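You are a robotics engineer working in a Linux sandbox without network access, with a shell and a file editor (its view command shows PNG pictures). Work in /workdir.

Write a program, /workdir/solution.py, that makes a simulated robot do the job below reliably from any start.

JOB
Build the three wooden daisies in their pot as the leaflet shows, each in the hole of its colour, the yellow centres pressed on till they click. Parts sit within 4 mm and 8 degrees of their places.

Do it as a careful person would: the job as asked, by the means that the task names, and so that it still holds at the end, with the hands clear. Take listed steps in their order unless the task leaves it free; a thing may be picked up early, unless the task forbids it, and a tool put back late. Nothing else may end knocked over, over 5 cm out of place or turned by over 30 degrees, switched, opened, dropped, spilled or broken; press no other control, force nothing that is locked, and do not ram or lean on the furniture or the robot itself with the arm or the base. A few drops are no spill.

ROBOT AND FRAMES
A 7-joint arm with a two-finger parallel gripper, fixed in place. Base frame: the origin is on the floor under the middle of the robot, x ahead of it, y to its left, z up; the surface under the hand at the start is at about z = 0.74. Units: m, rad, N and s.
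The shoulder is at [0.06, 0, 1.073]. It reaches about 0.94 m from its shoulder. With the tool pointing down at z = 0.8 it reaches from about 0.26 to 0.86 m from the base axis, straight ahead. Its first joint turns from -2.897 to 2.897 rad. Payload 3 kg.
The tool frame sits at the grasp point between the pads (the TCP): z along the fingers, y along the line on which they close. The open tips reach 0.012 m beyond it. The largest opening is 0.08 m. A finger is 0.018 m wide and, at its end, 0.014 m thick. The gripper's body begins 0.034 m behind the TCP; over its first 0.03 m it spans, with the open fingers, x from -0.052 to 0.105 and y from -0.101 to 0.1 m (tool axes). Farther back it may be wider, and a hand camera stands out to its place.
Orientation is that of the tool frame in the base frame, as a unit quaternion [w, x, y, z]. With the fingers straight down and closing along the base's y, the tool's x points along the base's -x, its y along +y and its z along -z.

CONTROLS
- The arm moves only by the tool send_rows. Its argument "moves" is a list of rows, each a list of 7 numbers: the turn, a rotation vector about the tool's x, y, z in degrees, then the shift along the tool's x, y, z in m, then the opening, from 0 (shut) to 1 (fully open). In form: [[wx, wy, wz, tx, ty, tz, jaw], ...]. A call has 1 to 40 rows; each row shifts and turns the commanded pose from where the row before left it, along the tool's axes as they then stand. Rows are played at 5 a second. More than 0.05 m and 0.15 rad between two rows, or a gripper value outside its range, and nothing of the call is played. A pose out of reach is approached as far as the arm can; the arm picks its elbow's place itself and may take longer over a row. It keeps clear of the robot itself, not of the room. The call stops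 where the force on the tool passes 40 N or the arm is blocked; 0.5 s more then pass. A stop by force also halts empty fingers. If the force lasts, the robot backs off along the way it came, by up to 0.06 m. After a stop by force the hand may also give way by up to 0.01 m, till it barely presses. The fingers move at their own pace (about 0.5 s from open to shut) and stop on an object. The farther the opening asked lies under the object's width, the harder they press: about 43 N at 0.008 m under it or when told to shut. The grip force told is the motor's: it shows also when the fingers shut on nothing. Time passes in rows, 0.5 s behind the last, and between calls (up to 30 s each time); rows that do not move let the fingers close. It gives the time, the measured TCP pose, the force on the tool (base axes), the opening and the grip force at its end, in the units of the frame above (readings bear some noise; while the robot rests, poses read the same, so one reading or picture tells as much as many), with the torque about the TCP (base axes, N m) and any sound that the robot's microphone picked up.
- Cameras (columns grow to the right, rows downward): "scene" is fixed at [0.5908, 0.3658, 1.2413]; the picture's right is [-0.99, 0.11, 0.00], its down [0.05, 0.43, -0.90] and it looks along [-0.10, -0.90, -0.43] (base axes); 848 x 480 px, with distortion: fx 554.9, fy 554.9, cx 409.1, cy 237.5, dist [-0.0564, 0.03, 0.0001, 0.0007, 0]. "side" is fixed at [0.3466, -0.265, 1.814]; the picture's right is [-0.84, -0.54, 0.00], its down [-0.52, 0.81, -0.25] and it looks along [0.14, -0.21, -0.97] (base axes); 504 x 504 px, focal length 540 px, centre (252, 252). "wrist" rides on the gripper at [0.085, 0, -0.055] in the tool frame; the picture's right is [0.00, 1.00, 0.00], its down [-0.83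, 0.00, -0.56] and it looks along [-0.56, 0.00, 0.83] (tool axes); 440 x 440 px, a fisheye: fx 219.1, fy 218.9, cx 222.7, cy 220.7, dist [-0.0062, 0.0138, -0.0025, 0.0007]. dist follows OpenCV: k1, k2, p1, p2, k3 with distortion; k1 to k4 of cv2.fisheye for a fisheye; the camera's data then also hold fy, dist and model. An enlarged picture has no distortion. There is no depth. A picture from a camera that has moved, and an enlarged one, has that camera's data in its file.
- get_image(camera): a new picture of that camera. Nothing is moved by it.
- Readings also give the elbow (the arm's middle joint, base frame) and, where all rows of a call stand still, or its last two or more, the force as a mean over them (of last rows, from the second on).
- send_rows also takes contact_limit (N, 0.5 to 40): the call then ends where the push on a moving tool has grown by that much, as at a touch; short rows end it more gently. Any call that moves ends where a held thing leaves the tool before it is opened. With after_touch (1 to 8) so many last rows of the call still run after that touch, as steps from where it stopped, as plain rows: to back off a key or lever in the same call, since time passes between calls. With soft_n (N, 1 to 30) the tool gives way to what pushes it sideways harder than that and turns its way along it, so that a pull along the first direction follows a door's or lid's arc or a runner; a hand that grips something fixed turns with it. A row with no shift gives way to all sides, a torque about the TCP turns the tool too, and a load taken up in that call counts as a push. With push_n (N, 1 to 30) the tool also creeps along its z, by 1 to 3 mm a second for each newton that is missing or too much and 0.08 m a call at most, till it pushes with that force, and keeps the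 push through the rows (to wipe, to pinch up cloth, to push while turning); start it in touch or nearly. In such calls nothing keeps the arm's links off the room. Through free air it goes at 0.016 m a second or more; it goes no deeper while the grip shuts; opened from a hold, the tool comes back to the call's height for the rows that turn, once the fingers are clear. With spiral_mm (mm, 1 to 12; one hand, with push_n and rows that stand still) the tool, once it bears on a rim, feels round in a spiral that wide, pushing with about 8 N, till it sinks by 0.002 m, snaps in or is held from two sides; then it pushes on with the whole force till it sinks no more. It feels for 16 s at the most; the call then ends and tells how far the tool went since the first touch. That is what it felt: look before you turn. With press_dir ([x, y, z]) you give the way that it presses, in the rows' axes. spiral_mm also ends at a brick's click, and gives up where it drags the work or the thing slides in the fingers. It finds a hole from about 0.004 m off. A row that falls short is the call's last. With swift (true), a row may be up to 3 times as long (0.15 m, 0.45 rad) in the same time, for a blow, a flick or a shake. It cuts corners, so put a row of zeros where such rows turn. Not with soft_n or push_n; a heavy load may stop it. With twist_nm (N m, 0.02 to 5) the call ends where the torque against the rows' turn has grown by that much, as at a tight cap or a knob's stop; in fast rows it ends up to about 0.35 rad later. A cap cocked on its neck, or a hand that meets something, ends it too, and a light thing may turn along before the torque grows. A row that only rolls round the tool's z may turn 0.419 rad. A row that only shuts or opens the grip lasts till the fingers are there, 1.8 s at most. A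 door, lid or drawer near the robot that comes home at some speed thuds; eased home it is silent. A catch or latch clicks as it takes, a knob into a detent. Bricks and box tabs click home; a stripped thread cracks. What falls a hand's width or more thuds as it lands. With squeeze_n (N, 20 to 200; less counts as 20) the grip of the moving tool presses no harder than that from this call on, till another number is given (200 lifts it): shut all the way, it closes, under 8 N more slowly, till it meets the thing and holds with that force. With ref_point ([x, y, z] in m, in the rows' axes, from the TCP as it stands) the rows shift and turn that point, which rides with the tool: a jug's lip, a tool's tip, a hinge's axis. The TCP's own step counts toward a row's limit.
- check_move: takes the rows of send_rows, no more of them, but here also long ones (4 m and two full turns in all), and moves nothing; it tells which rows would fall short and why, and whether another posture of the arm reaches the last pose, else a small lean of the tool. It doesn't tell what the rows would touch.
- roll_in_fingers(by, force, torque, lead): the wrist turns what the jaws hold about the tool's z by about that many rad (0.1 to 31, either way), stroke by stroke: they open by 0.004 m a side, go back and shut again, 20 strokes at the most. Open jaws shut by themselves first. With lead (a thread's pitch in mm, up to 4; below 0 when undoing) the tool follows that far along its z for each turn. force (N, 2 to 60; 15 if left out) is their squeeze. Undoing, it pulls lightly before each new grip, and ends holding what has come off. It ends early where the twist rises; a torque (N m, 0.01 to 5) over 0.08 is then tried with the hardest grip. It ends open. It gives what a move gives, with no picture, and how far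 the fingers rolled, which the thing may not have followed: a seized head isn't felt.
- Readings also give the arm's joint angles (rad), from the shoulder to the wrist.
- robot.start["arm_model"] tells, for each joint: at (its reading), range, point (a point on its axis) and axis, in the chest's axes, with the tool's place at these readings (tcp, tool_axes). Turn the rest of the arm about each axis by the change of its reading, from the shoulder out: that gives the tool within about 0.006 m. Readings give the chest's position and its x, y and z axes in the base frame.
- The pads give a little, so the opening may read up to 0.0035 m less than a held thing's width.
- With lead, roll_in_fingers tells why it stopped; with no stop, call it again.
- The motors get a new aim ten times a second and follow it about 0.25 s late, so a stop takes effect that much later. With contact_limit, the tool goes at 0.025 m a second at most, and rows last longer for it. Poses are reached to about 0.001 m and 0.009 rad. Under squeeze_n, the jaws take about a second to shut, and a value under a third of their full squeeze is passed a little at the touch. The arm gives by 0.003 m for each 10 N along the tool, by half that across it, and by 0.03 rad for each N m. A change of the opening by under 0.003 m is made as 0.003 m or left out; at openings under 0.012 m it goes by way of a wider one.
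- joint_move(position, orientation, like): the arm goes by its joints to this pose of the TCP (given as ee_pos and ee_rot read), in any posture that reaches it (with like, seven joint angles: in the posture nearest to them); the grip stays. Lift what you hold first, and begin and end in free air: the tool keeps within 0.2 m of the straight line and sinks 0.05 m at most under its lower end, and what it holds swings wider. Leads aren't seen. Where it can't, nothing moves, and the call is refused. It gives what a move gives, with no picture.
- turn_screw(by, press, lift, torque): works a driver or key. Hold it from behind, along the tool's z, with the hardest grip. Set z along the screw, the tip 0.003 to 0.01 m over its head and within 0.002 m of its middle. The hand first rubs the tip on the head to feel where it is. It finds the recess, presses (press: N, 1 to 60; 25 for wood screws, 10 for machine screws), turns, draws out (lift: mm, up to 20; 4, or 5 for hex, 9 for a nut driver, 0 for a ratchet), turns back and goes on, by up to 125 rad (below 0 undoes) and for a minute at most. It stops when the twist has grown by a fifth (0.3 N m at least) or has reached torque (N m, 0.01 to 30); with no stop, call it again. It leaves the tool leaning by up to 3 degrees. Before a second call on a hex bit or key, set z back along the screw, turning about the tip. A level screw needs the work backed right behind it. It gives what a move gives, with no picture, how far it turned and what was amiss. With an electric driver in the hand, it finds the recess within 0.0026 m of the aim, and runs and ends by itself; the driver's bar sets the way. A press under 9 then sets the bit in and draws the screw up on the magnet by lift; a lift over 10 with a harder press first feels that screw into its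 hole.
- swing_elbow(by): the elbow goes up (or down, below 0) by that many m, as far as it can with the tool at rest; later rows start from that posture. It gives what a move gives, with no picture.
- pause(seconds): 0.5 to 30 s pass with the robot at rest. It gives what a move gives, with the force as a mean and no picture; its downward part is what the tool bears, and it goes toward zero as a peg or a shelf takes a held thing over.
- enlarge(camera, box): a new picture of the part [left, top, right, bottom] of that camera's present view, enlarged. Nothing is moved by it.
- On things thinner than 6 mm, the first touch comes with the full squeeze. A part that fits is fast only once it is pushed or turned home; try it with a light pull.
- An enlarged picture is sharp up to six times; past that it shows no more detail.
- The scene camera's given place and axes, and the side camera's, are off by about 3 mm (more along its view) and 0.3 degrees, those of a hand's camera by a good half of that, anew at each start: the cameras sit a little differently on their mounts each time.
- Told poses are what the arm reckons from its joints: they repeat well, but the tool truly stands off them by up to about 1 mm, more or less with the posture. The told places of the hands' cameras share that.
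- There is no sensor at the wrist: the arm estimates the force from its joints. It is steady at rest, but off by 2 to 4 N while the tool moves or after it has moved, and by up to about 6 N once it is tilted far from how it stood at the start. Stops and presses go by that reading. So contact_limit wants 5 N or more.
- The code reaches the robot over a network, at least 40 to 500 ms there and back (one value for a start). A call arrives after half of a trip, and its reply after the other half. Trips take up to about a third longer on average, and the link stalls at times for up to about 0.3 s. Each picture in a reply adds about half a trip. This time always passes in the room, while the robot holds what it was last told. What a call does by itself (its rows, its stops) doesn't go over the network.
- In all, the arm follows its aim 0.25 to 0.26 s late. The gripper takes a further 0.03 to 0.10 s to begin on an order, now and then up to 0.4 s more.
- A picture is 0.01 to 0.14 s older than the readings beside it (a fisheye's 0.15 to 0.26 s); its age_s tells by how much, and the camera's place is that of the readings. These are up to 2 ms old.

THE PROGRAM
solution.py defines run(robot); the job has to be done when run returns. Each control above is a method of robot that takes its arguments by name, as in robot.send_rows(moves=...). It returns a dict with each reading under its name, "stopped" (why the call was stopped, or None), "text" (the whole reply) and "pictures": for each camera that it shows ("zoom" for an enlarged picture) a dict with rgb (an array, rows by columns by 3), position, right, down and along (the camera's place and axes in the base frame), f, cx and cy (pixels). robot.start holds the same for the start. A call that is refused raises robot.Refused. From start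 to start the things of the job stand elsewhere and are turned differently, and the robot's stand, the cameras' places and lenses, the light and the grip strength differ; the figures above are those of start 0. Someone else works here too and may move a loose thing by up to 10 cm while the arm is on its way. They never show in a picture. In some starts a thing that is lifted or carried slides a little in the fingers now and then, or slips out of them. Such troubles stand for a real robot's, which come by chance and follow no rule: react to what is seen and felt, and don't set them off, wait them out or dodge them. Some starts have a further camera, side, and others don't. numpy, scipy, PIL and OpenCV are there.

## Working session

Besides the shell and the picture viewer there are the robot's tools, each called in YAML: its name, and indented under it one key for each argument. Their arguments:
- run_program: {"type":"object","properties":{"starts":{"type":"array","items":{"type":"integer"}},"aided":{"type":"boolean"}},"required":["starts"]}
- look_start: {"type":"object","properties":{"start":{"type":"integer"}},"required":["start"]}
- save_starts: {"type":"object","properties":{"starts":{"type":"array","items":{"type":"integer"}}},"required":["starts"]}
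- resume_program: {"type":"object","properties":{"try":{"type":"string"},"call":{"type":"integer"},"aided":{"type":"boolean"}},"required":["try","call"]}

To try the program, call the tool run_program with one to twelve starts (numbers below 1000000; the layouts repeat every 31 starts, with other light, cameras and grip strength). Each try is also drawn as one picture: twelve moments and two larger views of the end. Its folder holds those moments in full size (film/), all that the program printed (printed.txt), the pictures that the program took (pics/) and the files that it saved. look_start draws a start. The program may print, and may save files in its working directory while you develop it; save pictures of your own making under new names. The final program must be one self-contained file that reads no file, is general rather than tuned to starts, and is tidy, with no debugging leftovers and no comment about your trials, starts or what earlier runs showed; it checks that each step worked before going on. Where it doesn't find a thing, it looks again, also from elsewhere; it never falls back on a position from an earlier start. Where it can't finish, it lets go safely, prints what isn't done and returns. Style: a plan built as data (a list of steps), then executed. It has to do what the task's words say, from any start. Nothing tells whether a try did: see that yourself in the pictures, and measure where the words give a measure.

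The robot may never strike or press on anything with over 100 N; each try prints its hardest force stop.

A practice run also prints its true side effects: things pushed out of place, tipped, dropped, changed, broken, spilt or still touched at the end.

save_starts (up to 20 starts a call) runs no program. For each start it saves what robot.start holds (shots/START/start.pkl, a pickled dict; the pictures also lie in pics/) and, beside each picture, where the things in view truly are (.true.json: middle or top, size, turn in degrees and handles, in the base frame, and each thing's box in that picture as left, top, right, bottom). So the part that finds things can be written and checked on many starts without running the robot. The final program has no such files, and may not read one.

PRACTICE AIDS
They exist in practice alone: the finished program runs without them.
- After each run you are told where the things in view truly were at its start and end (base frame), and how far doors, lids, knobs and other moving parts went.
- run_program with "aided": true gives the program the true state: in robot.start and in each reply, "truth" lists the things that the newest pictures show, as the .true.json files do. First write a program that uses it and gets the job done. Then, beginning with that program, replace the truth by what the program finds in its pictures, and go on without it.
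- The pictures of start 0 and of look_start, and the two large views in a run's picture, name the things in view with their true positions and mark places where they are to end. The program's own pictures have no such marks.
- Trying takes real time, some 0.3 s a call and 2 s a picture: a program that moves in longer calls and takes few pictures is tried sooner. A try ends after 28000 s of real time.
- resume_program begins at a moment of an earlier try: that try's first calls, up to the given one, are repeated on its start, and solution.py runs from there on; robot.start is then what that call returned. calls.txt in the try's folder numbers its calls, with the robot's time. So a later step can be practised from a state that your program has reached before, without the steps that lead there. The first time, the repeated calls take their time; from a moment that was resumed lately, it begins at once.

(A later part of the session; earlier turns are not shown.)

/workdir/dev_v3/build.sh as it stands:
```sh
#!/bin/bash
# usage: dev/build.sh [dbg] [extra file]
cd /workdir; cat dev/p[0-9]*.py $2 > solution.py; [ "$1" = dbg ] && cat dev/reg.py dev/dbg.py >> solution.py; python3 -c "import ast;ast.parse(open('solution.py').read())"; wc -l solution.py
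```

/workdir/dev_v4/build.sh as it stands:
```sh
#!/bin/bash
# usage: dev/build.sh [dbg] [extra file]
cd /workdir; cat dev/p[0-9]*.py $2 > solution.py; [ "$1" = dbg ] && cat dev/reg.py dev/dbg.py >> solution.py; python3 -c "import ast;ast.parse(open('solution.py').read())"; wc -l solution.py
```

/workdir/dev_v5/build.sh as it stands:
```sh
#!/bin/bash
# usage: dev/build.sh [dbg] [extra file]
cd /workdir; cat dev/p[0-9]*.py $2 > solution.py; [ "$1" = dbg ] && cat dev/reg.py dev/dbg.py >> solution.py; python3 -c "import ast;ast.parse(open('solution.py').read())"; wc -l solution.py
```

```bash
cd /workdir && sed -n 420,740p dev/p6_job.py
```

```text
                raise Mishap(f'the {kind.name} has left the fingers')
            return (inverse(scene.seat(kind, daisy)) @ hand.tool @ self.hold)[2, 3]

        for spin in np.roll(spins, -self.setbacks) if self.setbacks < 3 + 2 * kind.is_stem else ():
            if self.way_to(tool_at(meet + 16 * MM)):
                break
        else:
            self.set_down()
            raise Mishap(f'the {kind.name} has to be taken another way')
        self.come_to_mate(kind, daisy, tool_at(meet + 16 * MM))
        for mouth in sorted({meet, enter}, reverse=True):
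            probe = mouth - min(8 * MM, mouth - release - 1.5 * MM)
            for nudge in NUDGES:
                if not hand.feel(tool_at(mouth + 3.5 * MM, nudge)):
                    hand.settle(tool_at(mouth + 3.5 * MM, nudge), self.hold[:3, 3], 0.3 * MM)
                    hand.feel(tool_at(probe, nudge), stride=2.3 * MM)
                print(f'  nudge {nudge / MM} reached {(height_of_foot() - mouth) / MM:.1f}')
                if height_of_foot() < probe + 2 * MM:
                    break
                hand.shift((mouth + 6 * MM - height_of_foot()) * UP, stride=4 * MM)
                if mouth == meet:
                    self.measure_hold()
            else:
                raise Mishap(f'the {kind.name} did not go in')
        if not kind.is_stem:
            scene.lean(daisy, scene.stack(daisy)[0].pose[:3, 3] + UP)
        hand.feel(tool_at(release - 1.5 * MM, nudge), stride=3 * MM)
        print(f'  reached {height_of_foot() / MM:.1f} of {release / MM:.1f}')
        self.let_go(scene.stack(daisy))

    def find_on_seat(self, kind, daisy, views, rises=(0.0,)):
        """Whether the views show a part on its seat, which then counts as built in.

        One that shows so much higher is stuck on the stem, and counts as loose.
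        """
        scene = self.scene
        seat = scene.seat(kind, daisy)
        if kind.is_stem:
            T, score = fit(kind, seat, views, (0.5, 0.5, 1, 0.7, 0.7, 0), 3 * MM, scene.screens(),
                           pivot=HOLE_DEPTH * UP)
        else:
            spins = np.arange(0, 360 / kind.order, 12) * DEG if kind.order else [0]
            guesses = [seat @ upright(rise * UP, spin) for rise in rises for spin in spins]
            T, score = best_fit(kind, guesses, views, (1, 1, 2, 1, 1, 6), 4 * MM, scene.screens())
        if score < 0.33:
            return False
        spin, sits = spin_of(T) - spin_of(seat), T[2, 3] < seat[2, 3] + 4 * MM
        scene.parts.append(Part(kind, seat @ upright((0, 0, 0), spin), daisy) if sits else Part(kind, T))
        return sits

    def fell_on_seat(self, kind, daisy):
        """Whether a part that went missing over its seat has ended up on it."""
        seat = self.scene.seat(kind, daisy)
        if np.linalg.norm((self.last_seen - seat[:3, 3])[:2]) > 0.02:
            return False
        meet = travel_on_stem(kind, np.eye(4), self.scene, daisy)[0]
        middle = apply(seat, kind.middle + meet / 2 * UP * (not kind.is_stem))
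        views = [self.hand.close_up(middle, kind.radius + meet / 3 + 8 * MM)
                 for side in (-0.7, 0.7) if self.look_at(middle, 0.2, side)]
        return self.find_on_seat(kind, daisy, views, np.arange(0, meet - 2 * MM, 5 * MM))

    def take_stock(self, kind, daisy):
        """See what became of a part that was lost over the pot, and of the leaves that it may have hit.

        Tells whether it has ended up on its seat.
        """
        sleeves = [part for part in self.scene.parts if part.daisy and part.kind.name == 'leaf sleeve']
        for sleeve in sleeves:
            self.measure_leaves(sleeve)
        seated = self.fell_on_seat(kind, daisy)
        self.find_missing()
        for sleeve in sleeves:
            self.align(sleeve.kind.name, sleeve.daisy)
        return seated

    def bring_forward(self):
        """Carry a load from the back of the board to beside the pot, not over the gap behind that."""
        hand, board = self.hand, self.scene.board
        x, y, z = apply(inverse(board), hand.aim[:3, 3])
        beside = pose(apply(board, (np.sign(x) * 0.14, -0.04, z)), hand.aim[:3, :3])
        legs = self.way_to(beside) if y > 0.03 else None
        if legs:
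            hand.go(legs)

    def mount(self, name, daisy):
        kind, scene = KINDS[name], self.scene
        if self.load is None:
            lost_over_pot = (name in scene.missing() and self.last_seen is not None
                             and np.linalg.norm((self.last_seen - scene.pot[:3, 3])[:2]) < 0.12)
            if lost_over_pot and self.take_stock(kind, daisy):
                return
            self.fetch(kind, daisy)
            self.bring_forward()
        self.thread(daisy)
        middle = apply(scene.seat(kind, daisy), kind.middle)
        if not self.find_on_seat(kind, daisy, [self.hand.close_up(middle, kind.radius + 8 * MM)]):
            raise Mishap(f'the {name} does not show on its seat')

    def leaf_pushes(self, sleeve, angle):
        """Arcs on which the shut fingertips push a sleeve round by an angle; the best first."""
        chain, way, found = self.hand.chain, np.sign(angle), []
        room, others = Room(self.scene.solids()), Room(self.scene.solids([sleeve]))
        fingers = Room([(piece, np.eye(4)) for side in (1, -1) for piece in FINGERS[side]])
        for leaf, heading, tilt in itertools.product((0, 180), range(0, 360, 15), range(-60, 61, 15)):
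            axes = tool_axes(heading * DEG, tilt * DEG)
            tips = np.array([26, -way * (10 + np.abs(axes[1, :2]) @ [9, 15]), 11]) * MM
            arc = [upright(sleeve.pose[:3, 3], spin_of(sleeve.pose) + (leaf + way * k) * DEG)
                   @ pose(tips - TIP_Z * axes[:, 2], axes) for k in range(40 + int(abs(angle) / DEG))]
            cost = awkwardness(chain, room, arc[0], 0.0, 0.03)
            if cost is not None:
                touch = next((k for k, T in enumerate(arc[:40]) if fingers.gaps(
                    apply(inverse(T) @ sleeve.pose, sleeve.kind.corners), 0.0).min() < 0), 40)
                arc = arc[:touch + int(abs(angle) / DEG) + 1]
                if touch < 40 and awkwardness(chain, others, arc[-1], 0.0, 0.0) is not None:
                    found.append((cost + abs(tilt) / 60 + touch / 20, arc[:1] + arc[::-3][::-1] + arc[-1:]))
        return [arc for _, arc in sorted(found, key=lambda entry: entry[0])]

    def measure_leaves(self, sleeve):
        kind = sleeve.kind
        views = [self.hand.close_up(sleeve.middle(), kind.radius + 8 * MM)
                 for side in (-0.5, 0.5) if self.look_at(sleeve.middle(), 0.2, side)]
        guesses = [sleeve.pose @ upright((0, 0, 0), spin * DEG) for spin in range(0, 180, 10)]
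        T, score = best_fit(kind, guesses, views, (1, 1, 1, 1, 1, 6), 3 * MM, self.scene.screens([sleeve]))
        if score > 0.3:
            sleeve.pose = upright(sleeve.pose[:3, 3], spin_of(T))

    def leaves_miss(self, daisy):
        """By how much a daisy's leaves have to turn to point as the leaflet shows; 0 if near enough."""
        sleeve = self.scene.stack(daisy)[1]
        miss = wrap(spin_of(self.scene.pot) + LEAF_SPINS[daisy] - spin_of(sleeve.pose), np.pi)
        return miss * (abs(miss) > LEAVES_WITHIN)

    def align(self, name, daisy):
        """Push a sleeve round on its stem until its leaves are right, as far as the fingers get there."""
        sleeve = self.scene.stack(daisy)[1]
        pushed, play = 0.0, 2 * DEG
        for _ in range(8):
            miss = self.leaves_miss(daisy)
            if not miss:
                return
            left = abs(miss) if miss * pushed > 0 and abs(pushed) < LONGEST_PUSH else 0.0
            play = play + min(0.8 * left, 8 * DEG) if miss * pushed >= 0 else 2 * DEG
            pushed = np.clip(miss, -LONGEST_PUSH, LONGEST_PUSH)
            if not self.stroke(self.leaf_pushes(sleeve, pushed + np.sign(miss) * play)):
                return
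            self.measure_leaves(sleeve)

    def pose_over(self, daisy, depth, opening, liking):
        """The best pose of the tool with its fingertips so deep under the top of a plumb daisy."""
        scene, found = self.scene, []
        stem, *_, centre = scene.stack(daisy)
        room = Room(scene.solids([centre]))
        tips = np.array([*stem.pose[:2, 3], centre.pose[2, 3] + centre.kind.height - depth])
        for tilt, heading in itertools.product((0, -8, 8), np.arange(0, 360, 15) * DEG):
            axes = tool_axes(heading, tilt * DEG)
            T = pose(tips - TIP_Z * axes[:, 2], axes)
            cost = awkwardness(self.hand.chain, room, T, opening, 0.035)
            found += [] if cost is None else [(cost + abs(tilt) / 20 - liking(T), T)]
        if not found:
            raise Mishap(f'the top of the {daisy} daisy cannot be reached')
        return min(found, key=lambda entry: entry[0])[1]

    def press(self, name, daisy):
        """Press a centre home with the shut fingertips, briskly, and harder each time."""
        hand, scene = self.hand, self.scene
        centres = sum(part.kind.name == name for part in scene.parts if part.daisy)
        tool = self.pose_over(daisy, 1 * MM, 0.0,
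                              lambda T: -0.2 * np.linalg.norm(turn_between(hand.tool, T)))
        ready, inward = shifted(tool, 6 * MM * UP), -unit((tool[:3, 3] - hand.chain.shoulder) * [1, 1, 0])
        hand.shut()
        self.travel(shifted(tool, 20 * MM * UP))
        for force in PRESS_FORCES:
            hand.feel(ready)
            hand.settle(ready, TIP_Z * UP, 0.5 * MM)
            start, depth = hand.aim, force * GIVE + 4 * MM
            hand.follow([shifted(start, -3 * MM * UP)] + straight(
                shifted(start, -3 * MM * UP), depth * (SWERVE * inward - UP), 5 * MM), contact_limit=force)
            hand.follow(straight(hand.aim, start[:3, 3] + 4 * MM * UP - hand.aim[:3, 3], 6 * MM))
            if hand.clicks >= centres:
                hand.clicks = centres
                hand.shift(15 * MM * UP)
                return
        raise Mishap('the centre did not click')

    def off_plumb(self, daisy):
        stem, *_, centre = self.scene.stack(daisy)
        return (centre.middle() - stem.pose[:3, 3]) * [1, 1, 0]

    def straighten(self, daisy):
        """Stand a daisy up that leans in its hole, by closing the fingers round its centre."""
        hand, off = self.hand, self.off_plumb(daisy)
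        width = KINDS['yellow centre'].grips[0].width
        tool = self.pose_over(daisy, 11 * MM, width + 18 * MM, lambda T: 6 * abs(T[:3, 1] @ unit(off)))
        hand.grip(width + 18 * MM)
        self.travel(shifted(tool, 25 * MM * UP))
        if not hand.feel(tool):
            hand.settle(tool, PAD_Z * UP, 0.5 * MM)
            for opening in (width + 8 * MM, width + 4 * MM, width, width + 10 * MM):
                hand.grip(opening)
        hand.shift(25 * MM * UP, stride=6 * MM)
        self.scene.lean(daisy, self.scene.stack(daisy)[0].pose[:3, 3] + UP)

    def inspect(self):
        """Look at the daisies from two sides, and straighten those that lean."""
        hand, scene = self.hand, self.scene
        for within in PLUMB_WITHIN * np.array([1.0, 1.2, 1.4]):
            views = {daisy: [] for daisy in DAISIES}
            for side in (-0.5, 0.5):
                if self.look_at(scene.pot[:3, 3] + 0.1 * UP, 0.17, side):
                    for daisy in DAISIES:
                        views[daisy].append(hand.close_up(scene.stack(daisy)[-2].middle(), 0.035))
            for daisy in DAISIES:
                self.measure_daisy(daisy, views[daisy])
                print(f'  off plumb {daisy} {self.off_plumb(daisy) / MM}')
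            leaning = [daisy for daisy in DAISIES if np.linalg.norm(self.off_plumb(daisy)) > within]
            if not leaning:
                return
            for daisy in leaning:
                self.straighten(daisy)
        raise Mishap('a daisy still leans')

    def make_room(self):
        """Move the parts that could not be taken once the daisies stand."""
        scene = self.scene
        later = replace(scene, parts=[part for part in scene.parts if not part.kind.is_stem])
        for step in PLAN:
            if step.action == 'mount' and not step.part.startswith(('small', 'yellow')):
                kind = KINDS[step.part]
                later.parts.append(Part(kind, later.seat(kind, step.daisy), step.daisy))
        if self.load is not None:
            self.set_down()
        self.find_missing()
        for part in [part for part in scene.loose() if not part.kind.is_stem]:
            if all(cost is None for cost in map(self.approach_cost(part, later), grasps(part, later))):
                choice = self.come_over(self.choices(part, None))
                if choice is not None:
                    self.pick(choice)
                    self.set_down()

    def put_away(self):
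        """Get rid of a load: on a free spot, or else as low as it goes where it is."""
        if self.load is not None and self.setbacks < 2:
            self.set_down()
        elif self.load is not None:
            hand, room = self.hand, Room(self.scene.solids())
            down = itertools.takewhile(
                lambda T: awkwardness(hand.chain, room, T, hand.opening, 0.0) is not None,
                straight(hand.aim, -0.4 * UP, 5 * MM))
            hand.follow(list(down), contact_limit=TOUCH)
            self.let_go()

    def withdraw(self):
        if self.scene.pot is not None and not self.look_at(self.scene.pot[:3, 3], 0.38):
            raise Mishap('there is no clear way up')

    def recover(self):
        """Back off after a mishap, and forget a load that is gone."""
        hand = self.hand
        self.setbacks += 1
        if self.load is not None and not self.holding():
            self.last_seen, self.load = hand.tool[:3, 3], None
            hand.grip(min(hand.opening + 12 * MM, FULL_OPENING))
        if hand.tool[2, 3] < TABLE_Z + 0.25:
            hand.shift(30 * MM * UP, stride=8 * MM)


# ---------------------------------------------------------------- the job

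@dataclass(frozen=True)
class Step:
    action: str
    part: str = None
    daisy: str = None

    def __str__(self):
        words = self.action.replace('_', ' ')
        return f'{words} the {self.part} of the {self.daisy} daisy' if self.part else words


TRIES = 8
DAISIES = ('blue', 'pink', 'white')
PLAN = [
    Step('survey'),
    Step('make_room'),
    *(Step('mount', f'{daisy} stem', daisy) for daisy in DAISIES),
    *(Step(action, 'leaf sleeve', daisy) for daisy in DAISIES for action in ('mount', 'align')),
    *(Step('mount', f'large {daisy} bloom', daisy) for daisy in DAISIES),
    Step('mount', 'small white bloom', 'pink'),
    Step('mount', 'small pink bloom', 'white'),
    *(Step(action, 'yellow centre', daisy) for daisy in DAISIES for action in ('mount', 'press')),
    *(Step('align', 'leaf sleeve', daisy) for daisy in DAISIES),
    Step('inspect'),
    Step('withdraw'),
]
GIVING_UP = [Step('put_away'), Step('withdraw')]


def carry_out(builder, step):
    """Try a step until it works; tells whether it did."""
    arguments = (step.part, step.daisy) if step.part else ()
    for _ in range(TRIES):
        try:
            getattr(builder, step.action)(*arguments)
            return True
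        except (Mishap, builder.hand.robot.Refused) as mishap:
            print(f'{step}: {mishap}')
            builder.recover()
    return False


def run(robot):
    builder = Builder(robot)
    for done, step in enumerate(PLAN):
        if not carry_out(builder, step):
            builder.setbacks = 0
            for last_step in GIVING_UP:
                carry_out(builder, last_step)
            print('Not done:', '; '.join(map(str, PLAN[done:])))
            return
    askew = [str(Step('align', 'leaf sleeve', daisy)) for daisy in DAISIES if builder.leaves_miss(daisy)]
    print('Not done: ' + '; '.join(askew) if askew else 'The three daisies are built.')
```

```bash
cd /workdir && cat dev/p4_robot.py
```

```text
# ---------------------------------------------------------------- the hand

SQUEEZE = 36
TOUCH = 6


class Mishap(Exception):
    """A step did not go as planned; it may be tried again."""


class Hand:
    """Moves the tool, keeps its readings and takes the hand camera's pictures."""

    def __init__(self, robot):
        self.robot, self.chain = robot, Chain(robot.start)
        self.lens = robot.start['pictures']['wrist']
        self.read(robot.start)
        self.aim, self.jaw = self.tool, self.opening
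        self.mount = inverse(self.tool) @ camera_pose(self.lens)
        self.mount_error, self.balance = np.zeros(3), np.ones(3)
        self.clicks = 0

    def read(self, reply):
        w, x, y, z = reply['ee_rot']
        self.tool = pose(reply['ee_pos'], Rotation.from_quat([x, y, z, w]).as_matrix())
        self.angles, self.opening = np.array(reply['joint angles']), reply['opening']
        self.force = np.array(reply['ft_force'])

    def follow(self, poses, **options):
        """Go through the poses, one a row; gives the reason if the robot stopped."""
        jaw = float(np.clip(self.jaw / FULL_OPENING, 0, 1))
        for first in range(0, len(poses), 40):
            batch = poses[first:first + 40]
            rows = [[*(turn_between(A, B) / DEG).tolist(), *apply(inverse(A), B[:3, 3]).tolist(), jaw]
                    for A, B in zip([self.aim] + batch, batch)]
            reply = self.robot.send_rows(moves=rows, **options)
            self.read(reply)
            self.clicks += any(word in str(reply.get('heard')) for word in ('snap', 'click'))
            self.aim = self.tool if reply['stopped'] else batch[-1]
            if reply['stopped']:
                return reply['stopped']
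        return None

    def go(self, legs):
        """Go along a route through free air."""
        poses = [T for leg in legs if leg for T in leg[2:-1:3] + [leg[-1]] * 2]
        stopped = self.follow(poses + poses[-1:])
        if not stopped and np.linalg.norm(self.tool[:3, 3] - self.aim[:3, 3]) > 3 * MM:
            stopped = self.follow([self.aim] * 3)
        if not stopped and np.linalg.norm(self.tool[:3, 3] - self.aim[:3, 3]) > 3 * MM:
            miss, self.aim = inverse(self.tool) @ self.aim, self.tool
            stopped = 'it fell short' if np.linalg.norm(miss[:3, 3]) > 8 * MM else self.step(miss)
        if stopped:
            raise Mishap(f'the arm stopped on its way: {stopped}')

    def step(self, change, stride=0.02, **options):
        """Shift and turn the tool by a small pose change given in its own frame."""
        swing = turn_between(np.eye(4), change)
        count = int(max(np.linalg.norm(change[:3, 3]) / stride, np.linalg.norm(swing) / 0.06)) + 1
        return self.follow([self.aim @ pose(change[:3, 3] * t, turn(swing * t))
                            for t in np.arange(1, count + 1) / count], **options)

    def shift(self, by, stride=0.02, **options):
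        return self.step(pose(by @ self.aim[:3, :3]), stride, **options)

    def feel(self, goal, stride=4 * MM, limit=TOUCH):
        """Go to a nearby pose, but stop at a touch."""
        return self.step(inverse(self.tool) @ goal, stride, contact_limit=limit)

    def settle(self, goal, pivot, within):
        """Correct the pose until a point that rides with the tool is right, seen from above."""
        for _ in range(8):
            miss = apply(goal, pivot) - apply(self.tool, pivot)
            if np.hypot(*miss[:2]) < within and abs(miss[2]) < 1 * MM:
                return
            stopped = self.shift(0.75 * miss)
            if stopped:
                raise Mishap(f'the arm stopped: {stopped}')

    def grip(self, opening):
        self.jaw = opening
        self.follow([self.aim], squeeze_n=SQUEEZE)

    def shut(self):
        """Shut the empty fingers."""
        self.grip(0.0)
        if self.opening > 2.5 * MM:
            self.grip(self.opening + 12 * MM)
            raise Mishap('something is between the fingers')

    def lift_elbow(self):
        """Bring the elbow back up if it has wandered to one side."""
        if abs(self.angles[2]) > 0.45:
            self.read(self.robot.swing_elbow(by=0.2))
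            self.aim = self.tool

    def view(self, picture):
        tool = camera_pose(picture) @ inverse(self.mount)
        camera = tool @ shifted(self.mount, self.mount_error)
        return View(picture, camera, tool, self.opening, self.balance)

    def overview(self):
        return self.view(self.robot.get_image(camera='wrist')['pictures']['wrist'])

    def close_up(self, point, radius):
        """An enlarged view of a ball in the room; the whole picture if that lies at its edge."""
        whole = View(self.lens, self.tool @ shifted(self.mount, self.mount_error))
        pixel, size = whole.project(point), np.array(whole.rgb.shape[1::-1])
        off = np.linalg.norm(pixel - size / 2) / self.lens['f']
        if off > 50 * DEG:
            return self.overview()
        spread = min(np.arctan(radius / np.linalg.norm(point - whole.eye)), (72 * DEG - off) / 1.4)
        half = int(max(self.lens['f'] * spread, 34))
        corner = np.clip(pixel.round().astype(int) - half, 0, size - 2 * half)
        reply = self.robot.enlarge(camera='wrist', box=[*corner.tolist(), *(corner + 2 * half).tolist()])
        return self.view(reply['pictures']['zoom'])

    def measure_mount(self):
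        """Find how far the camera sits off its told place from the open fingertips."""
        views = [self.close_up(apply(self.tool, (5 * MM, side * 47 * MM, 3 * MM)), 16 * MM)
                 for side in (1, -1)]
        tool = views[0].tool
        for view in views:
            view.hand = []
        T, score = fit(OPEN_FINGERTIPS, tool, views, (3, 3, 3, 0, 0, 0), reach=4 * MM)
        if score > 0.45:
            self.mount_error = self.mount_error - apply(inverse(tool), T[:3, 3])
        return score > 0.45


# ---------------------------------------------------------------- the things on the table

@dataclass(eq=False)
class Part:
    kind: Kind
    pose: np.ndarray
    daisy: str = None       # the colour of the daisy that it is built into

    def middle(self):
        return apply(self.pose, self.kind.middle)


@dataclass(eq=False)
class Patch:
    """A patch of colour in a picture, laid on a level plane."""
    colour: str
    middle: np.ndarray
    area: float
    length: float
    direction: float
    eye: np.ndarray
    view: View = None

    def at_height(self, z):
        return self.eye + (self.middle - self.eye) * (z - self.eye[2]) / (self.middle[2] - self.eye[2])

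    def kinds(self):
        """The parts that could make such a patch."""
        if self.colour in ('blue', 'pink', 'white') and self.area < max(0.3 * self.length ** 2, 3e-4):
            return []
        return [kind for kind in KINDS.values() if kind.colour == self.colour
                and 0.8 * kind.radius < self.length < 2.6 * kind.radius + 0.015]


@dataclass
class Scene:
    """Where everything is thought to be."""
    pot: np.ndarray = None
    board: np.ndarray = None
    leaflet: np.ndarray = None
    parts: list = field(default_factory=list)

    def solids(self, but=()):
        if self.board is None:
            return [(TABLE, pose((0, 0, TABLE_Z + 0.2)))]
        things = [(POT.bulk, self.pot), (BOARD.bulk, self.board)]
        things += [] if self.leaflet is None else [(LEAFLET.bulk + [WALL], self.leaflet)]
        things += [(part.kind.bulk, part.pose) for part in self.parts if part not in but]
        return [(piece, T) for pieces, T in things for piece in pieces]

    def screens(self, but=()):
        """The solids that can hide a part."""
        return [(piece, T) for piece, T in self.solids(but) if piece not in (TABLE, PLATE)]

    def coloured(self, but=()):
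        """The solids that show in the colours of the parts."""
        return [(piece, T) for piece, T in self.solids(but) if piece not in BOARD.bulk]

    def on_board(self, points, border=0.0):
        flat = apply(inverse(self.board), points)[..., :2]
        return (np.abs(flat) < PLATE.high[:2] - border).all(-1)

    def on_pot(self, points):
        return np.linalg.norm((points - self.pot[:3, 3])[..., :2], axis=-1) < POT_TOP_RADIUS

    def floor(self, points, border=0.0):
        """The height of the table, the board or the pot under these points."""
        return self.board[2, 3] + (POT_HEIGHT * self.on_pot(points)
                                   - BOARD_THICKNESS * ~self.on_board(points, border))

    def support(self, point):
        """The height of what a part stands on at this point."""
        spot = apply(inverse(self.board), point) * [1, 1, 0] + 3 * MM * UP
        return self.floor(point) + RAIL_HEIGHT * any(rails.distance(spot) < 0 for rails in RAILS)

    def loose(self, kind=None):
        return [part for part in self.parts if part.daisy is None and kind in (None, part.kind)]

    def missing(self):
        have = [part.kind.name for part in self.parts]
        wanted = [step.part for step in PLAN if step.action == 'mount']
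        return {name for name in wanted if have.count(name) < wanted.count(name)}

    def stack(self, daisy):
        return [part for part in self.parts if part.daisy == daisy]

    def seat(self, kind, daisy):
        """The pose in which a part belongs, on what the daisy has so far."""
        stack, spin = self.stack(daisy), spin_of(self.pot)
        if kind.is_stem:
            return upright(apply(self.pot, [*HOLES[daisy] * MM, -HOLE_DEPTH]), spin)
        stem = stack[0]
        if kind.name == 'leaf sleeve':
            height, spin = HOLE_DEPTH, spin + LEAF_SPINS[daisy]
        else:
            height = stem.kind.neck + sum(part.kind.height for part in stack[2:])
        axes = stem.pose[:3, :3] @ turn((spin - spin_of(stem.pose)) * UP)
        return pose(apply(stem.pose, height * UP), axes)

    def lean(self, daisy, point):
        """Tip a daisy in its hole, so that its axis passes through a point."""
        stem = self.stack(daisy)[0].pose
        axes = turn(np.cross(stem[:3, 2], unit(point - stem[:3, 3]))) @ stem[:3, :3]
        change = pose(stem[:3, 3], axes) @ inverse(stem)
        for part in self.stack(daisy):
            part.pose = change @ part.pose


def patches(view, colours, middle, half, scene=None, known=(), grain=1.5 * MM):
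    """The patches of these colours on a level square, but for those that known solids explain."""
    steps = np.arange(-half, half, grain)
    points = middle + np.stack([*np.meshgrid(steps, steps), np.zeros((len(steps),) * 2)], -1)
    pixels = view.project(points)
    seen, found = view.inside(pixels), []
    for colour in colours:
        mask = seen & (sample(view.likeness(colour), pixels) > 0.5)
        if colour == 'white':
            brightness, board = sample(view.rgb.max(2), pixels), seen & scene.on_board(points)
            mask &= brightness > 1.4 * (np.percentile(brightness[board], 40) if board.any() else 0)
        mask[mask] = ~view.hidden(view.eye + 1.3 * (points[mask] - view.eye), known, slack=-4 * MM)
        joined = cv2.dilate(mask.astype(np.uint8), np.ones((3, 3), np.uint8))
        count, labels = cv2.connectedComponents(joined)
        for label in range(1, count):
            spots = points[mask & (labels == label)]
            if len(spots) * grain ** 2 > (9 * MM) ** 2:
                direction = bearing(np.linalg.eigh(np.cov(spots[:, :2].T))[1][:, 1])
                found.append(Patch(colour, spots.mean(0), len(spots) * grain ** 2,
                                   np.ptp(spots @ level(direction)), direction, view.eye))
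    return found


def pot_guesses(view):
    """Poses of the pot from pink and blue patches that lie as its rings do."""
    top = np.array([*(view.eye + 0.2 * unit(view.camera[:3, 2] * [1, 1, 0]))[:2],
                    TABLE_Z + BOARD_THICKNESS + POT_HEIGHT])
    rings = [patch for patch in patches(view, ('pink', 'blue'), top, 0.55)
             if patch.length < 42 * MM]
    pink, blue = (np.array([*HOLES[colour], 0]) * MM for colour in ('pink', 'blue'))
    guesses = []
    for a, b in itertools.permutations(rings, 2):
        misfit = abs(np.linalg.norm(b.middle - a.middle) - np.linalg.norm(blue - pink))
        if (a.colour, b.colour) == ('pink', 'blue') and misfit < 10 * MM:
            spin = bearing(b.middle - a.middle) - bearing(blue - pink)
            place = (a.middle + b.middle - turn(spin * UP) @ (pink + blue)) / 2
            guesses.append((misfit + 0.3 * abs(a.length + b.length - 50 * MM), upright(place, spin)))
    return [T for _, T in sorted(guesses, key=lambda guess: guess[0])]


def tidy(kind, T):
    """The same pose of a round part, with its y axis level."""
    if kind.order:
        return T
    y = unit(np.cross(UP, T[:3, 2]) + 1e-3 * np.array([0, 1, 0]))
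    x = unit(np.cross(y, T[:3, 2]))
    return pose(T[:3, 3], np.array([x, np.cross(T[:3, 2], x), T[:3, 2]]).T)


def resting_poses(kind, patch, scene):
    """The poses in which a part may lie under a patch, in two rounds: the usual ones first."""
    def resting(leans, headings=(0,), spins=(0,), slides=(0,), lifts=(0,)):
        for lean, heading, spin, slide, lift in itertools.product(leans, headings, spins, slides, lifts):
            axes = turn(heading * UP) @ turn([0, lean * DEG, 0]) @ turn(spin * UP)
            mass = (kind.neck / 2 + slide * MM) * UP if kind.is_stem else kind.middle
            height = floor + lift * MM + (axes @ mass)[2] - (kind.corners @ axes[2]).min()
            place = patch.at_height(height + 0.2 * (height - floor) * (not kind.is_stem))
            yield pose((*place[:2], height) - axes @ mass, axes)

    around, along = np.linspace(0, 2 * np.pi, 8, endpoint=False), patch.direction
    floor = min(scene.support(patch.middle), patch.middle[2])
    if kind.is_stem:
        ends, away = (along, along + np.pi), unit((patch.middle - patch.eye) * [1, 1, 0])
        feet = [patch.at_height(floor) + (k * MM - patch.length / 2) * away for k in range(-20, 10, 6)]
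        feet += [*apply(scene.board, RACK_SEATS)]
        return ([*resting([90], ends, slides=(0, -8, 8)), *map(upright, feet)],
                [*resting([90], ends, slides=range(-40, 41, 8), lifts=(0, 12, 24)),
                 *resting([50, 62, 76, 104, 118, 130], ends, slides=range(-16, 17, 8))])
    if kind.name == 'yellow centre':
        return [*resting([0, 180]), *resting([97], around)], []
    if kind.name == 'leaf sleeve':
        return ([*resting([0], spins=along + np.arange(0, 180, 30) * DEG)],
                [*resting([90], around + along, [np.pi / 2]), *resting([25], around, around[:4]),
                 *resting([180], spins=around[:4])])
    spins = np.arange(3) * 2 * np.pi / kind.order / 3
    overturned = [180] if kind.name.startswith('large') else []
    return [*resting([0], spins=spins)], [*resting([24], around, spins), *resting(overturned, spins=spins)]


def right_side_up(kind, T, view, screens):
    """A large bloom's pose, turned over if need be: its green hub shows if that lies on top."""
    over = T @ pose((kind.height + HUB_HEIGHT) * UP, turn([np.pi, 0, 0]))
    hub_up, hub_down = sorted((T, over), key=lambda side: side[2, 2])
    ring = apply(hub_up, circle(5.5 * MM, 0, 16))
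    green = sample(view.likeness('green'), view.project(ring)[None])[0][~view.hidden(ring, screens)]
    return hub_up if len(green) and green.mean() > 0.6 else hub_down


def visible_share(kind, T, view, screens):
    points = apply(T, kind.skin)
    return np.mean(view.inside(view.project(points)) & ~view.hidden(points, screens, 1.5 * MM))


def refit(kind, T, views, scene, screens):
    """A loose part's pose, out of the floor, and set on its support if it stands upright."""
    T, score = fit(kind, T, views, (3, 3, 2, 4, 4, 6), 3 * MM, screens)
    corners, sight = apply(T, kind.corners), views[0].eye - T[:3, 3]
    floors = np.minimum(scene.floor(corners, 4 * MM), scene.floor(corners.mean(0), -kind.radius))
    sunk = (floors - corners[:, 2]).max()
    if 1.2 * MM < sunk < 8 * MM:
        T, score = fit(kind, shifted(T, sight * sunk / sight[2]), views, (2, 2, 0.2, 2, 2, 4),
                       2.5 * MM, screens)
    over = T[2, 3] - scene.support(T[:3, 3])
    if lean_of(T) < (5 if kind.order else 10) * DEG and abs(over) < 3.5 * MM:
        stands = upright(T[:3, 3] - sight * over / sight[2], spin_of(T))
        return fit(kind, stands, views, (2, 2, 0.4, 0, 0, 4), 2.5 * MM, screens)
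    return T, score


def identify(sightings, scene, screens):
    """The part that best explains the patches seen at one place, or None."""
    sightings = sorted(sightings, key=lambda patch: -patch.area)
    first, views = sightings[0], [patch.view for patch in sightings]
    best = 0.0, None, None
    kinds = [kind for kind in first.kinds() if not kind.is_stem or kind.name in scene.missing()]
    for round_ in range(2):
        for kind in kinds:
            for guess in resting_poses(kind, first, scene)[round_]:
                T, score = fit(kind, guess, views[:2], (6, 6, 4, 9, 9, 12), 6 * MM, screens, most=110)
                shown = max(visible_share(kind, T, view, screens) for view in views[:2])
                if T[:3, 2] @ guess[:3, 2] > np.cos((20 if kind.order else 40) * DEG):
                    best = max(best, (score * min(1, shown / 0.6), kind, T), key=lambda entry: entry[0])
        if best[0] > 0.55:
            break
    score, kind, T = best
    if score > 0.28:
        T = right_side_up(kind, T, views[0], screens) if kind.name.startswith('large') else T
        T, score = refit(kind, T, views, scene, screens)
    return Part(kind, tidy(kind, T)) if kind and score > (0.45 if kind.is_stem else 0.36) else None
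```

```bash
cd /workdir && cat dev/p5_look.py; cat dev/sab.py; cat dev/res.py; cat lg.sh
```

```text
# ---------------------------------------------------------------- looking for things

class Lookout:
    """Carries the camera about the table and keeps the scene up to date."""

    def __init__(self, robot):
        self.hand, self.scene = Hand(robot), Scene()
        self.load = None        # the kind of part in the fingers
        self.grip = None        # where they have it
        self.hold = None        # its pose in the tool's frame
        self.last_seen = None   # where a part was last, before it went missing

    def skin(self):
        load = () if self.load is None else apply(self.hold, self.load.skin)
        return hand_skin(max(self.hand.opening, self.hand.jaw), load)

    def way_to(self, goal):
        """The legs of a clear way to a goal, or None; it goes sideways under what hangs over its ends."""
        hand, room, skin, low = self.hand, Room(self.scene.solids()), self.skin(), self.load is not None
        legs = route(hand.chain, room, hand.angles, hand.aim, goal, skin, low)
        if legs is None:
            out, back = way_out(room, hand.aim, skin), way_out(room, goal, skin)
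            if len(out + back) > 2:
                legs = route(hand.chain, room, hand.angles, out[-1], back[-1], skin, low)
                return legs and (out[1:], *legs, back[-2::-1])
        return legs

    def travel(self, goal):
        legs = self.way_to(goal)
        if legs is None:
            raise Mishap('there is no clear way')
        self.hand.go(legs)

    def look_at(self, point, distance, side=0.0):
        """Turn the camera on a point, from the robot's side or so far round from there."""
        hand, room = self.hand, Room(self.scene.solids())
        heading = bearing(point - hand.chain.shoulder) + side
        for farther, tilt in itertools.product((0, 0.06, 0.12), (-15, 0, 15)):
            axes = tool_axes(heading, tilt * DEG)
            eye = point - (distance + farther) * axes @ hand.mount[:3, 2]
            goal = pose(eye - axes @ hand.mount[:3, 3], axes)
            costs = [awkwardness(hand.chain, room, goal, k * FULL_OPENING, 0.0) for k in (0, 0.5, 1)]
            legs = self.way_to(goal) if None not in costs and max(costs) < 0.8 else None
            if legs:
                hand.go(legs)
                return True
        return False

    def find_pot(self):
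        """Find the pot roughly: from where the hand is, else from other places."""
        hand, start = self.hand, self.hand.tool[:3, 3].copy()
        for sweep in (None, 0.0, 0.5, -0.5, 1.0, -1.0, 1.5, -1.5):
            if sweep is not None:
                point = 0.68 * level(bearing(start) + sweep) + TABLE_Z * UP
                if not self.look_at(point, 0.45):
                    continue
            overview = hand.overview()
            for guess in pot_guesses(overview)[:5]:
                view = hand.close_up(guess[:3, 3], 0.085)
                T, score = fit(POT, guess, [view], (8, 8, 2, 0, 0, 8), 8 * MM)
                if score > 0.45 and view.enlarged:
                    return T, overview
        raise Mishap('the pot is not to be seen')

    def survey(self):
        """Measure the camera, the pot, the board, the leaflet and the stems; then find the rest."""
        hand, scene = self.hand, self.scene
        hand.grip(FULL_OPENING)
        pot, overview = self.find_pot()
        scene.pot, scene.board = pot, pot @ inverse(POT_ON_BOARD)
        hand.balance = hand.balance * self.white_balance(overview)
        overviews, of_pot, of_seats, measured = [], [], [[] for _ in RACK_SEATS], False
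        for x in (0.15, -0.07, -0.3):
            if self.look_at(apply(scene.board, (x, 0.03, 0)), 0.4):
                measured = measured or hand.measure_mount()
                overviews.append(hand.overview())
                of_pot.append(hand.close_up(pot[:3, 3], 0.08))
                for seat, views in zip(RACK_SEATS, of_seats):
                    if x < 0:
                        views.append(hand.close_up(apply(scene.board, seat + 0.085 * UP), 0.085))
        scene.pot, score = fit(POT, pot, of_pot, (5, 5, 4, 0, 0, 4), 5 * MM)
        if score < 0.35 or not measured:
            raise Mishap('the pot and the fingertips could not be measured')
        guess = scene.pot @ inverse(POT_ON_BOARD)
        scene.board = fit(BOARD, guess, overviews, (3, 3, 0, 0, 0, 1), 6 * MM,
                          [(POT.bulk[0], scene.pot)])[0]
        self.find_stems(of_seats)
        self.find_leaflet(overviews)
        self.search_table()

    def white_balance(self, overview):
        """Gains for red, green and blue that give the board its bluish grey."""
        spots = [(x, y, 0) for x in np.arange(-0.39, 0.4, 0.02) for y in np.arange(-0.15, 0.16, 0.02)]
        points = apply(self.scene.board, spots)
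        pixels = overview.project(points)
        pixels = pixels[overview.inside(pixels) & ~overview.hidden(points, self.scene.screens(), -0.005)]
        gains = np.array([0.93, 0.97, 1.1]) / np.median(sample(overview.rgb, pixels[None])[0], 0)
        return gains / gains.mean()

    def find_stems(self, of_seats):
        scene, stems = self.scene, [kind for kind in KINDS.values() if kind.is_stem]
        scene.parts = []
        fits = [{kind: fit(kind, upright(apply(scene.board, seat)), views,
                           (2, 2, 0.5, 1.5, 1.5, 0), 5 * MM, scene.screens(), pivot=np.zeros(3))
                 for kind in stems} for seat, views in zip(RACK_SEATS, of_seats)]
        order = max(itertools.permutations(stems),
                    key=lambda kinds: sum(found[kind][1] for found, kind in zip(fits, kinds)))
        scene.parts = [Part(kind, found[kind][0]) for found, kind in zip(fits, order)
                       if found[kind][1] > 0.3]

    def find_leaflet(self, overviews):
        scene = self.scene
        fits = [fit(LEAFLET, scene.board @ pose((x, 0.187, -BOARD_THICKNESS)), overviews,
                    (15, 15, 0, 0, 0, 2), 15 * MM, scene.screens(), pivot=np.zeros(3))
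                for x in np.arange(-0.15, 0.16, 0.025)]
        scene.leaflet = max(fits, key=lambda entry: entry[1])[0]

    def search_table(self):
        """Look over the whole table, and again from elsewhere while a part is missing."""
        board = self.scene.board
        for distance, side, places in (
                (0.36, 0.0, ((-0.3, -0.03), (0, 0.02), (0.27, 0.04))),
                (0.3, 0.7, ((0.35, 0), (0.1, 0.1), (-0.2, 0.1), (-0.35, -0.1))),
                (0.3, -0.7, ((-0.4, -0.25), (-0.1, -0.25), (0.3, -0.2), (0.4, 0.1), (0, 0.1),
                             (-0.35, 0.12)))):
            self.search([(apply(board, (x, y, 0)), distance, side) for x, y in places],
                        apply(board, (0, -0.05, 0)), 0.62)
            if not self.scene.missing():
                return

    def search_near(self, point, half=0.26):
        point = np.array([*point[:2], self.scene.board[2, 3]])
        self.search([(point, 0.27, side) for side in (-0.6, 0.6)], point, half)

    def search_pot(self):
        top = self.scene.pot[:3, 3]
        self.search([(top, 0.27, side) for side in (-0.9, 0.0, 0.9)], top, 0.1)

    def find_missing(self):
        """Look for a lost part: first where it was last, in the end all over the table."""
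        searches = [self.search_pot, self.search_table]
        if self.last_seen is not None:
            searches.insert(int(self.scene.on_pot(self.last_seen)), lambda: self.search_near(self.last_seen))
        for search in searches:
            if self.scene.missing():
                search()

    def search(self, lookouts, middle, half):
        """Add the parts seen from these lookouts on a level square, and drop those that have left."""
        hand, scene, groups = self.hand, self.scene, []
        on_pot = middle[2] > scene.board[2, 3] + POT_HEIGHT / 2
        middle = np.array([*middle[:2], scene.board[2, 3] + on_pot * POT_HEIGHT + 8 * MM])
        for lookout in lookouts:
            if lookout and not self.look_at(*lookout):
                continue
            overview = hand.overview()
            scene.parts = [part for part in scene.parts if not self.has_left(part, overview)]
            colours = {KINDS[name].colour for name in self.scene.missing()} | set(() if on_pot else HUES)
            known = [entry for entry in scene.coloured() if not (on_pot and entry[0] in POT.bulk)]
            for patch in patches(overview, sorted(colours), middle, half, scene, known):
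                x, y, _ = apply(inverse(scene.board), patch.middle)
                group = next((group for group in groups if group[0].colour == patch.colour and
                              np.linalg.norm(group[0].middle - patch.middle) < 0.022), [])
                if (patch.kinds() and len(group) < 3 and abs(x) < 0.58 and -0.45 < y < 0.33
                        and unit(patch.middle - overview.eye)[2] < -0.55
                        and (scene.on_pot(patch.middle) or not on_pot)):
                    patch.view = hand.close_up(patch.middle, max(0.04, patch.length - 0.02))
                if patch.view is not None and patch.view.enlarged:
                    groups += [] if group else [group]
                    group.append(patch)
        for group in sorted(groups, key=lambda group: -sum(patch.area for patch in group)):
            if not hidden(group[0].eye, group[0].middle[None], scene.coloured(), 0.0)[0]:
                part = identify(group, scene, scene.screens())
                if part is not None:
                    scene.parts = [other for other in scene.parts if other.daisy or
                                   np.linalg.norm(other.middle() - part.middle()) > 0.012] + [part]

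    def has_left(self, part, overview):
        """Whether a loose part ought to show in a view, and nothing of its colour does."""
        if part.daisy or part.kind.colour == 'white':
            return False
        points = apply(part.pose, part.kind.middle + 0.7 * (part.kind.skin - part.kind.middle))
        pixels = overview.project(points)
        shown = overview.inside(pixels, 30) & ~overview.hidden(points, self.scene.screens([part]), -3 * MM)
        return (shown.mean() > 0.7 and np.linalg.norm(part.middle() - overview.eye) < 0.45
                and sample(overview.likeness(part.kind.colour), pixels[None, shown]).mean() < 0.1)


# ======== practice only: let parts go on purpose, to try the recovery
import random, zlib
DROP={'stem':0.25,'sleeve':0.45,'bloom':0.55,'centre':0.5}; MISSPIN=0.1; SALT=5; UPTO=99
_rng=random.Random(); _B=[None]; _dropped=set()
_binit=Lookout.__init__
def _bi(self,robot):
    _binit(self,robot); _B[0]=self; _rng.seed(zlib.crc32(np.asarray(robot.start['pictures']['wrist']['rgb']).tobytes())+SALT)
Lookout.__init__=_bi
_go=Hand.go
def _sgo(self,legs):
    b=_B[0]
    if b is not None and b.load is not None and getattr(b,'sab',None):
        b.sab=False; poses=[T for leg in legs for T in leg]; k=max(1,int(_rng.random()*len(poses)))
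        _go(self,[poses[:k]]); log('SABOTAGE drop',b.load.name,f'at {k}/{len(poses)}',self.tool[:3,3]*1000); _print('SABOTAGE drop',b.load.name,np.round(self.tool[:3,3],3))
        self.jaw=b.grip.width+6*MM; self.follow([self.aim]+poses[k:k+12:2]+[poses[min(k+12,len(poses)-1)]]*2); self.grip(0.0)
        raise Mishap('the arm stopped on its way: the held thing left the tool')
    _go(self,legs)
Hand.go=_sgo
_mount=Builder.mount
def _smount(self,name,daisy):
    if (name,daisy) not in _dropped:
        _dropped.add((name,daisy)); self.sab=_rng.random()<DROP[name.split()[-1]]
        self.misspin=(name=='leaf sleeve' and _rng.random()<MISSPIN)*_rng.choice([-1,1])*_rng.uniform(7,35)*DEG
        if self.misspin: log('SABOTAGE spin',self.misspin/DEG); _print('SABOTAGE spin',round(self.misspin/DEG))
    LEAF_SPINS[daisy]+=self.misspin
    try: _mount(self,name,daisy)
    finally: LEAF_SPINS[daisy]-=self.misspin
Builder.mount=_smount

_carry0=carry_out
def carry_out(builder,step):
    if step in PLAN[UPTO:-1]: return True
    return _carry0(builder,step)


# ======== practice only: go on from a saved state after a loss
CASES={(688.5,-110.5):('025_start70/states/547','leaf sleeve'),(754.9,48.6):('025_start74/states/241','leaf sleeve'),(696.5,0.5):('025_start75/states/238','leaf sleeve')}; STOP=2
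def experiment(robot):
    STATE,LOST=CASES[min(CASES,key=lambda k:np.hypot(*(np.array(k)-np.array(robot.start['ee_pos'][:2])*1000)))]
    d=pickle.load(open(f'/workdir/runs/{STATE}.pkl','rb')); b=load_state(robot,d); h=b.hand
    h.read(robot.start); h.aim,h.jaw=h.tool,h.opening
    if LOST:
        b.scene.parts.remove(b.scene.loose(KINDS[LOST])[0]); b.last_seen=h.tool[:3,3]
    for step in PLAN[d['step']:][:STOP]:
        if not carry_out(b,step): break
    else: print('RECOVERED')
#!/bin/bash
# lg.sh run from-pattern [to-pattern]: condensed log
awk -v a="$2" -v b="${3:-ZZZZ}" '$0~a{on=1} on&&$0~b&&!($0~a){exit} on' /workdir/runs/$1*/log.txt | grep -v "route to.*\]\|squeeze_n.*\]  $\|rows .* {} .*\]  $" | sed 's/np.float64//g; s/ q \[[^]]*\]//; s/contact_limit/cl/; s/  */ /g; s/(true yaw/(yaw/' | cut -c1-${W:-200}
```

```bash
cd /workdir && mkdir -p dev_v6 && cp dev/*.py dev_v6/ && dev/build.sh dbg dev/sab.py
```

```text
2322 solution.py
```

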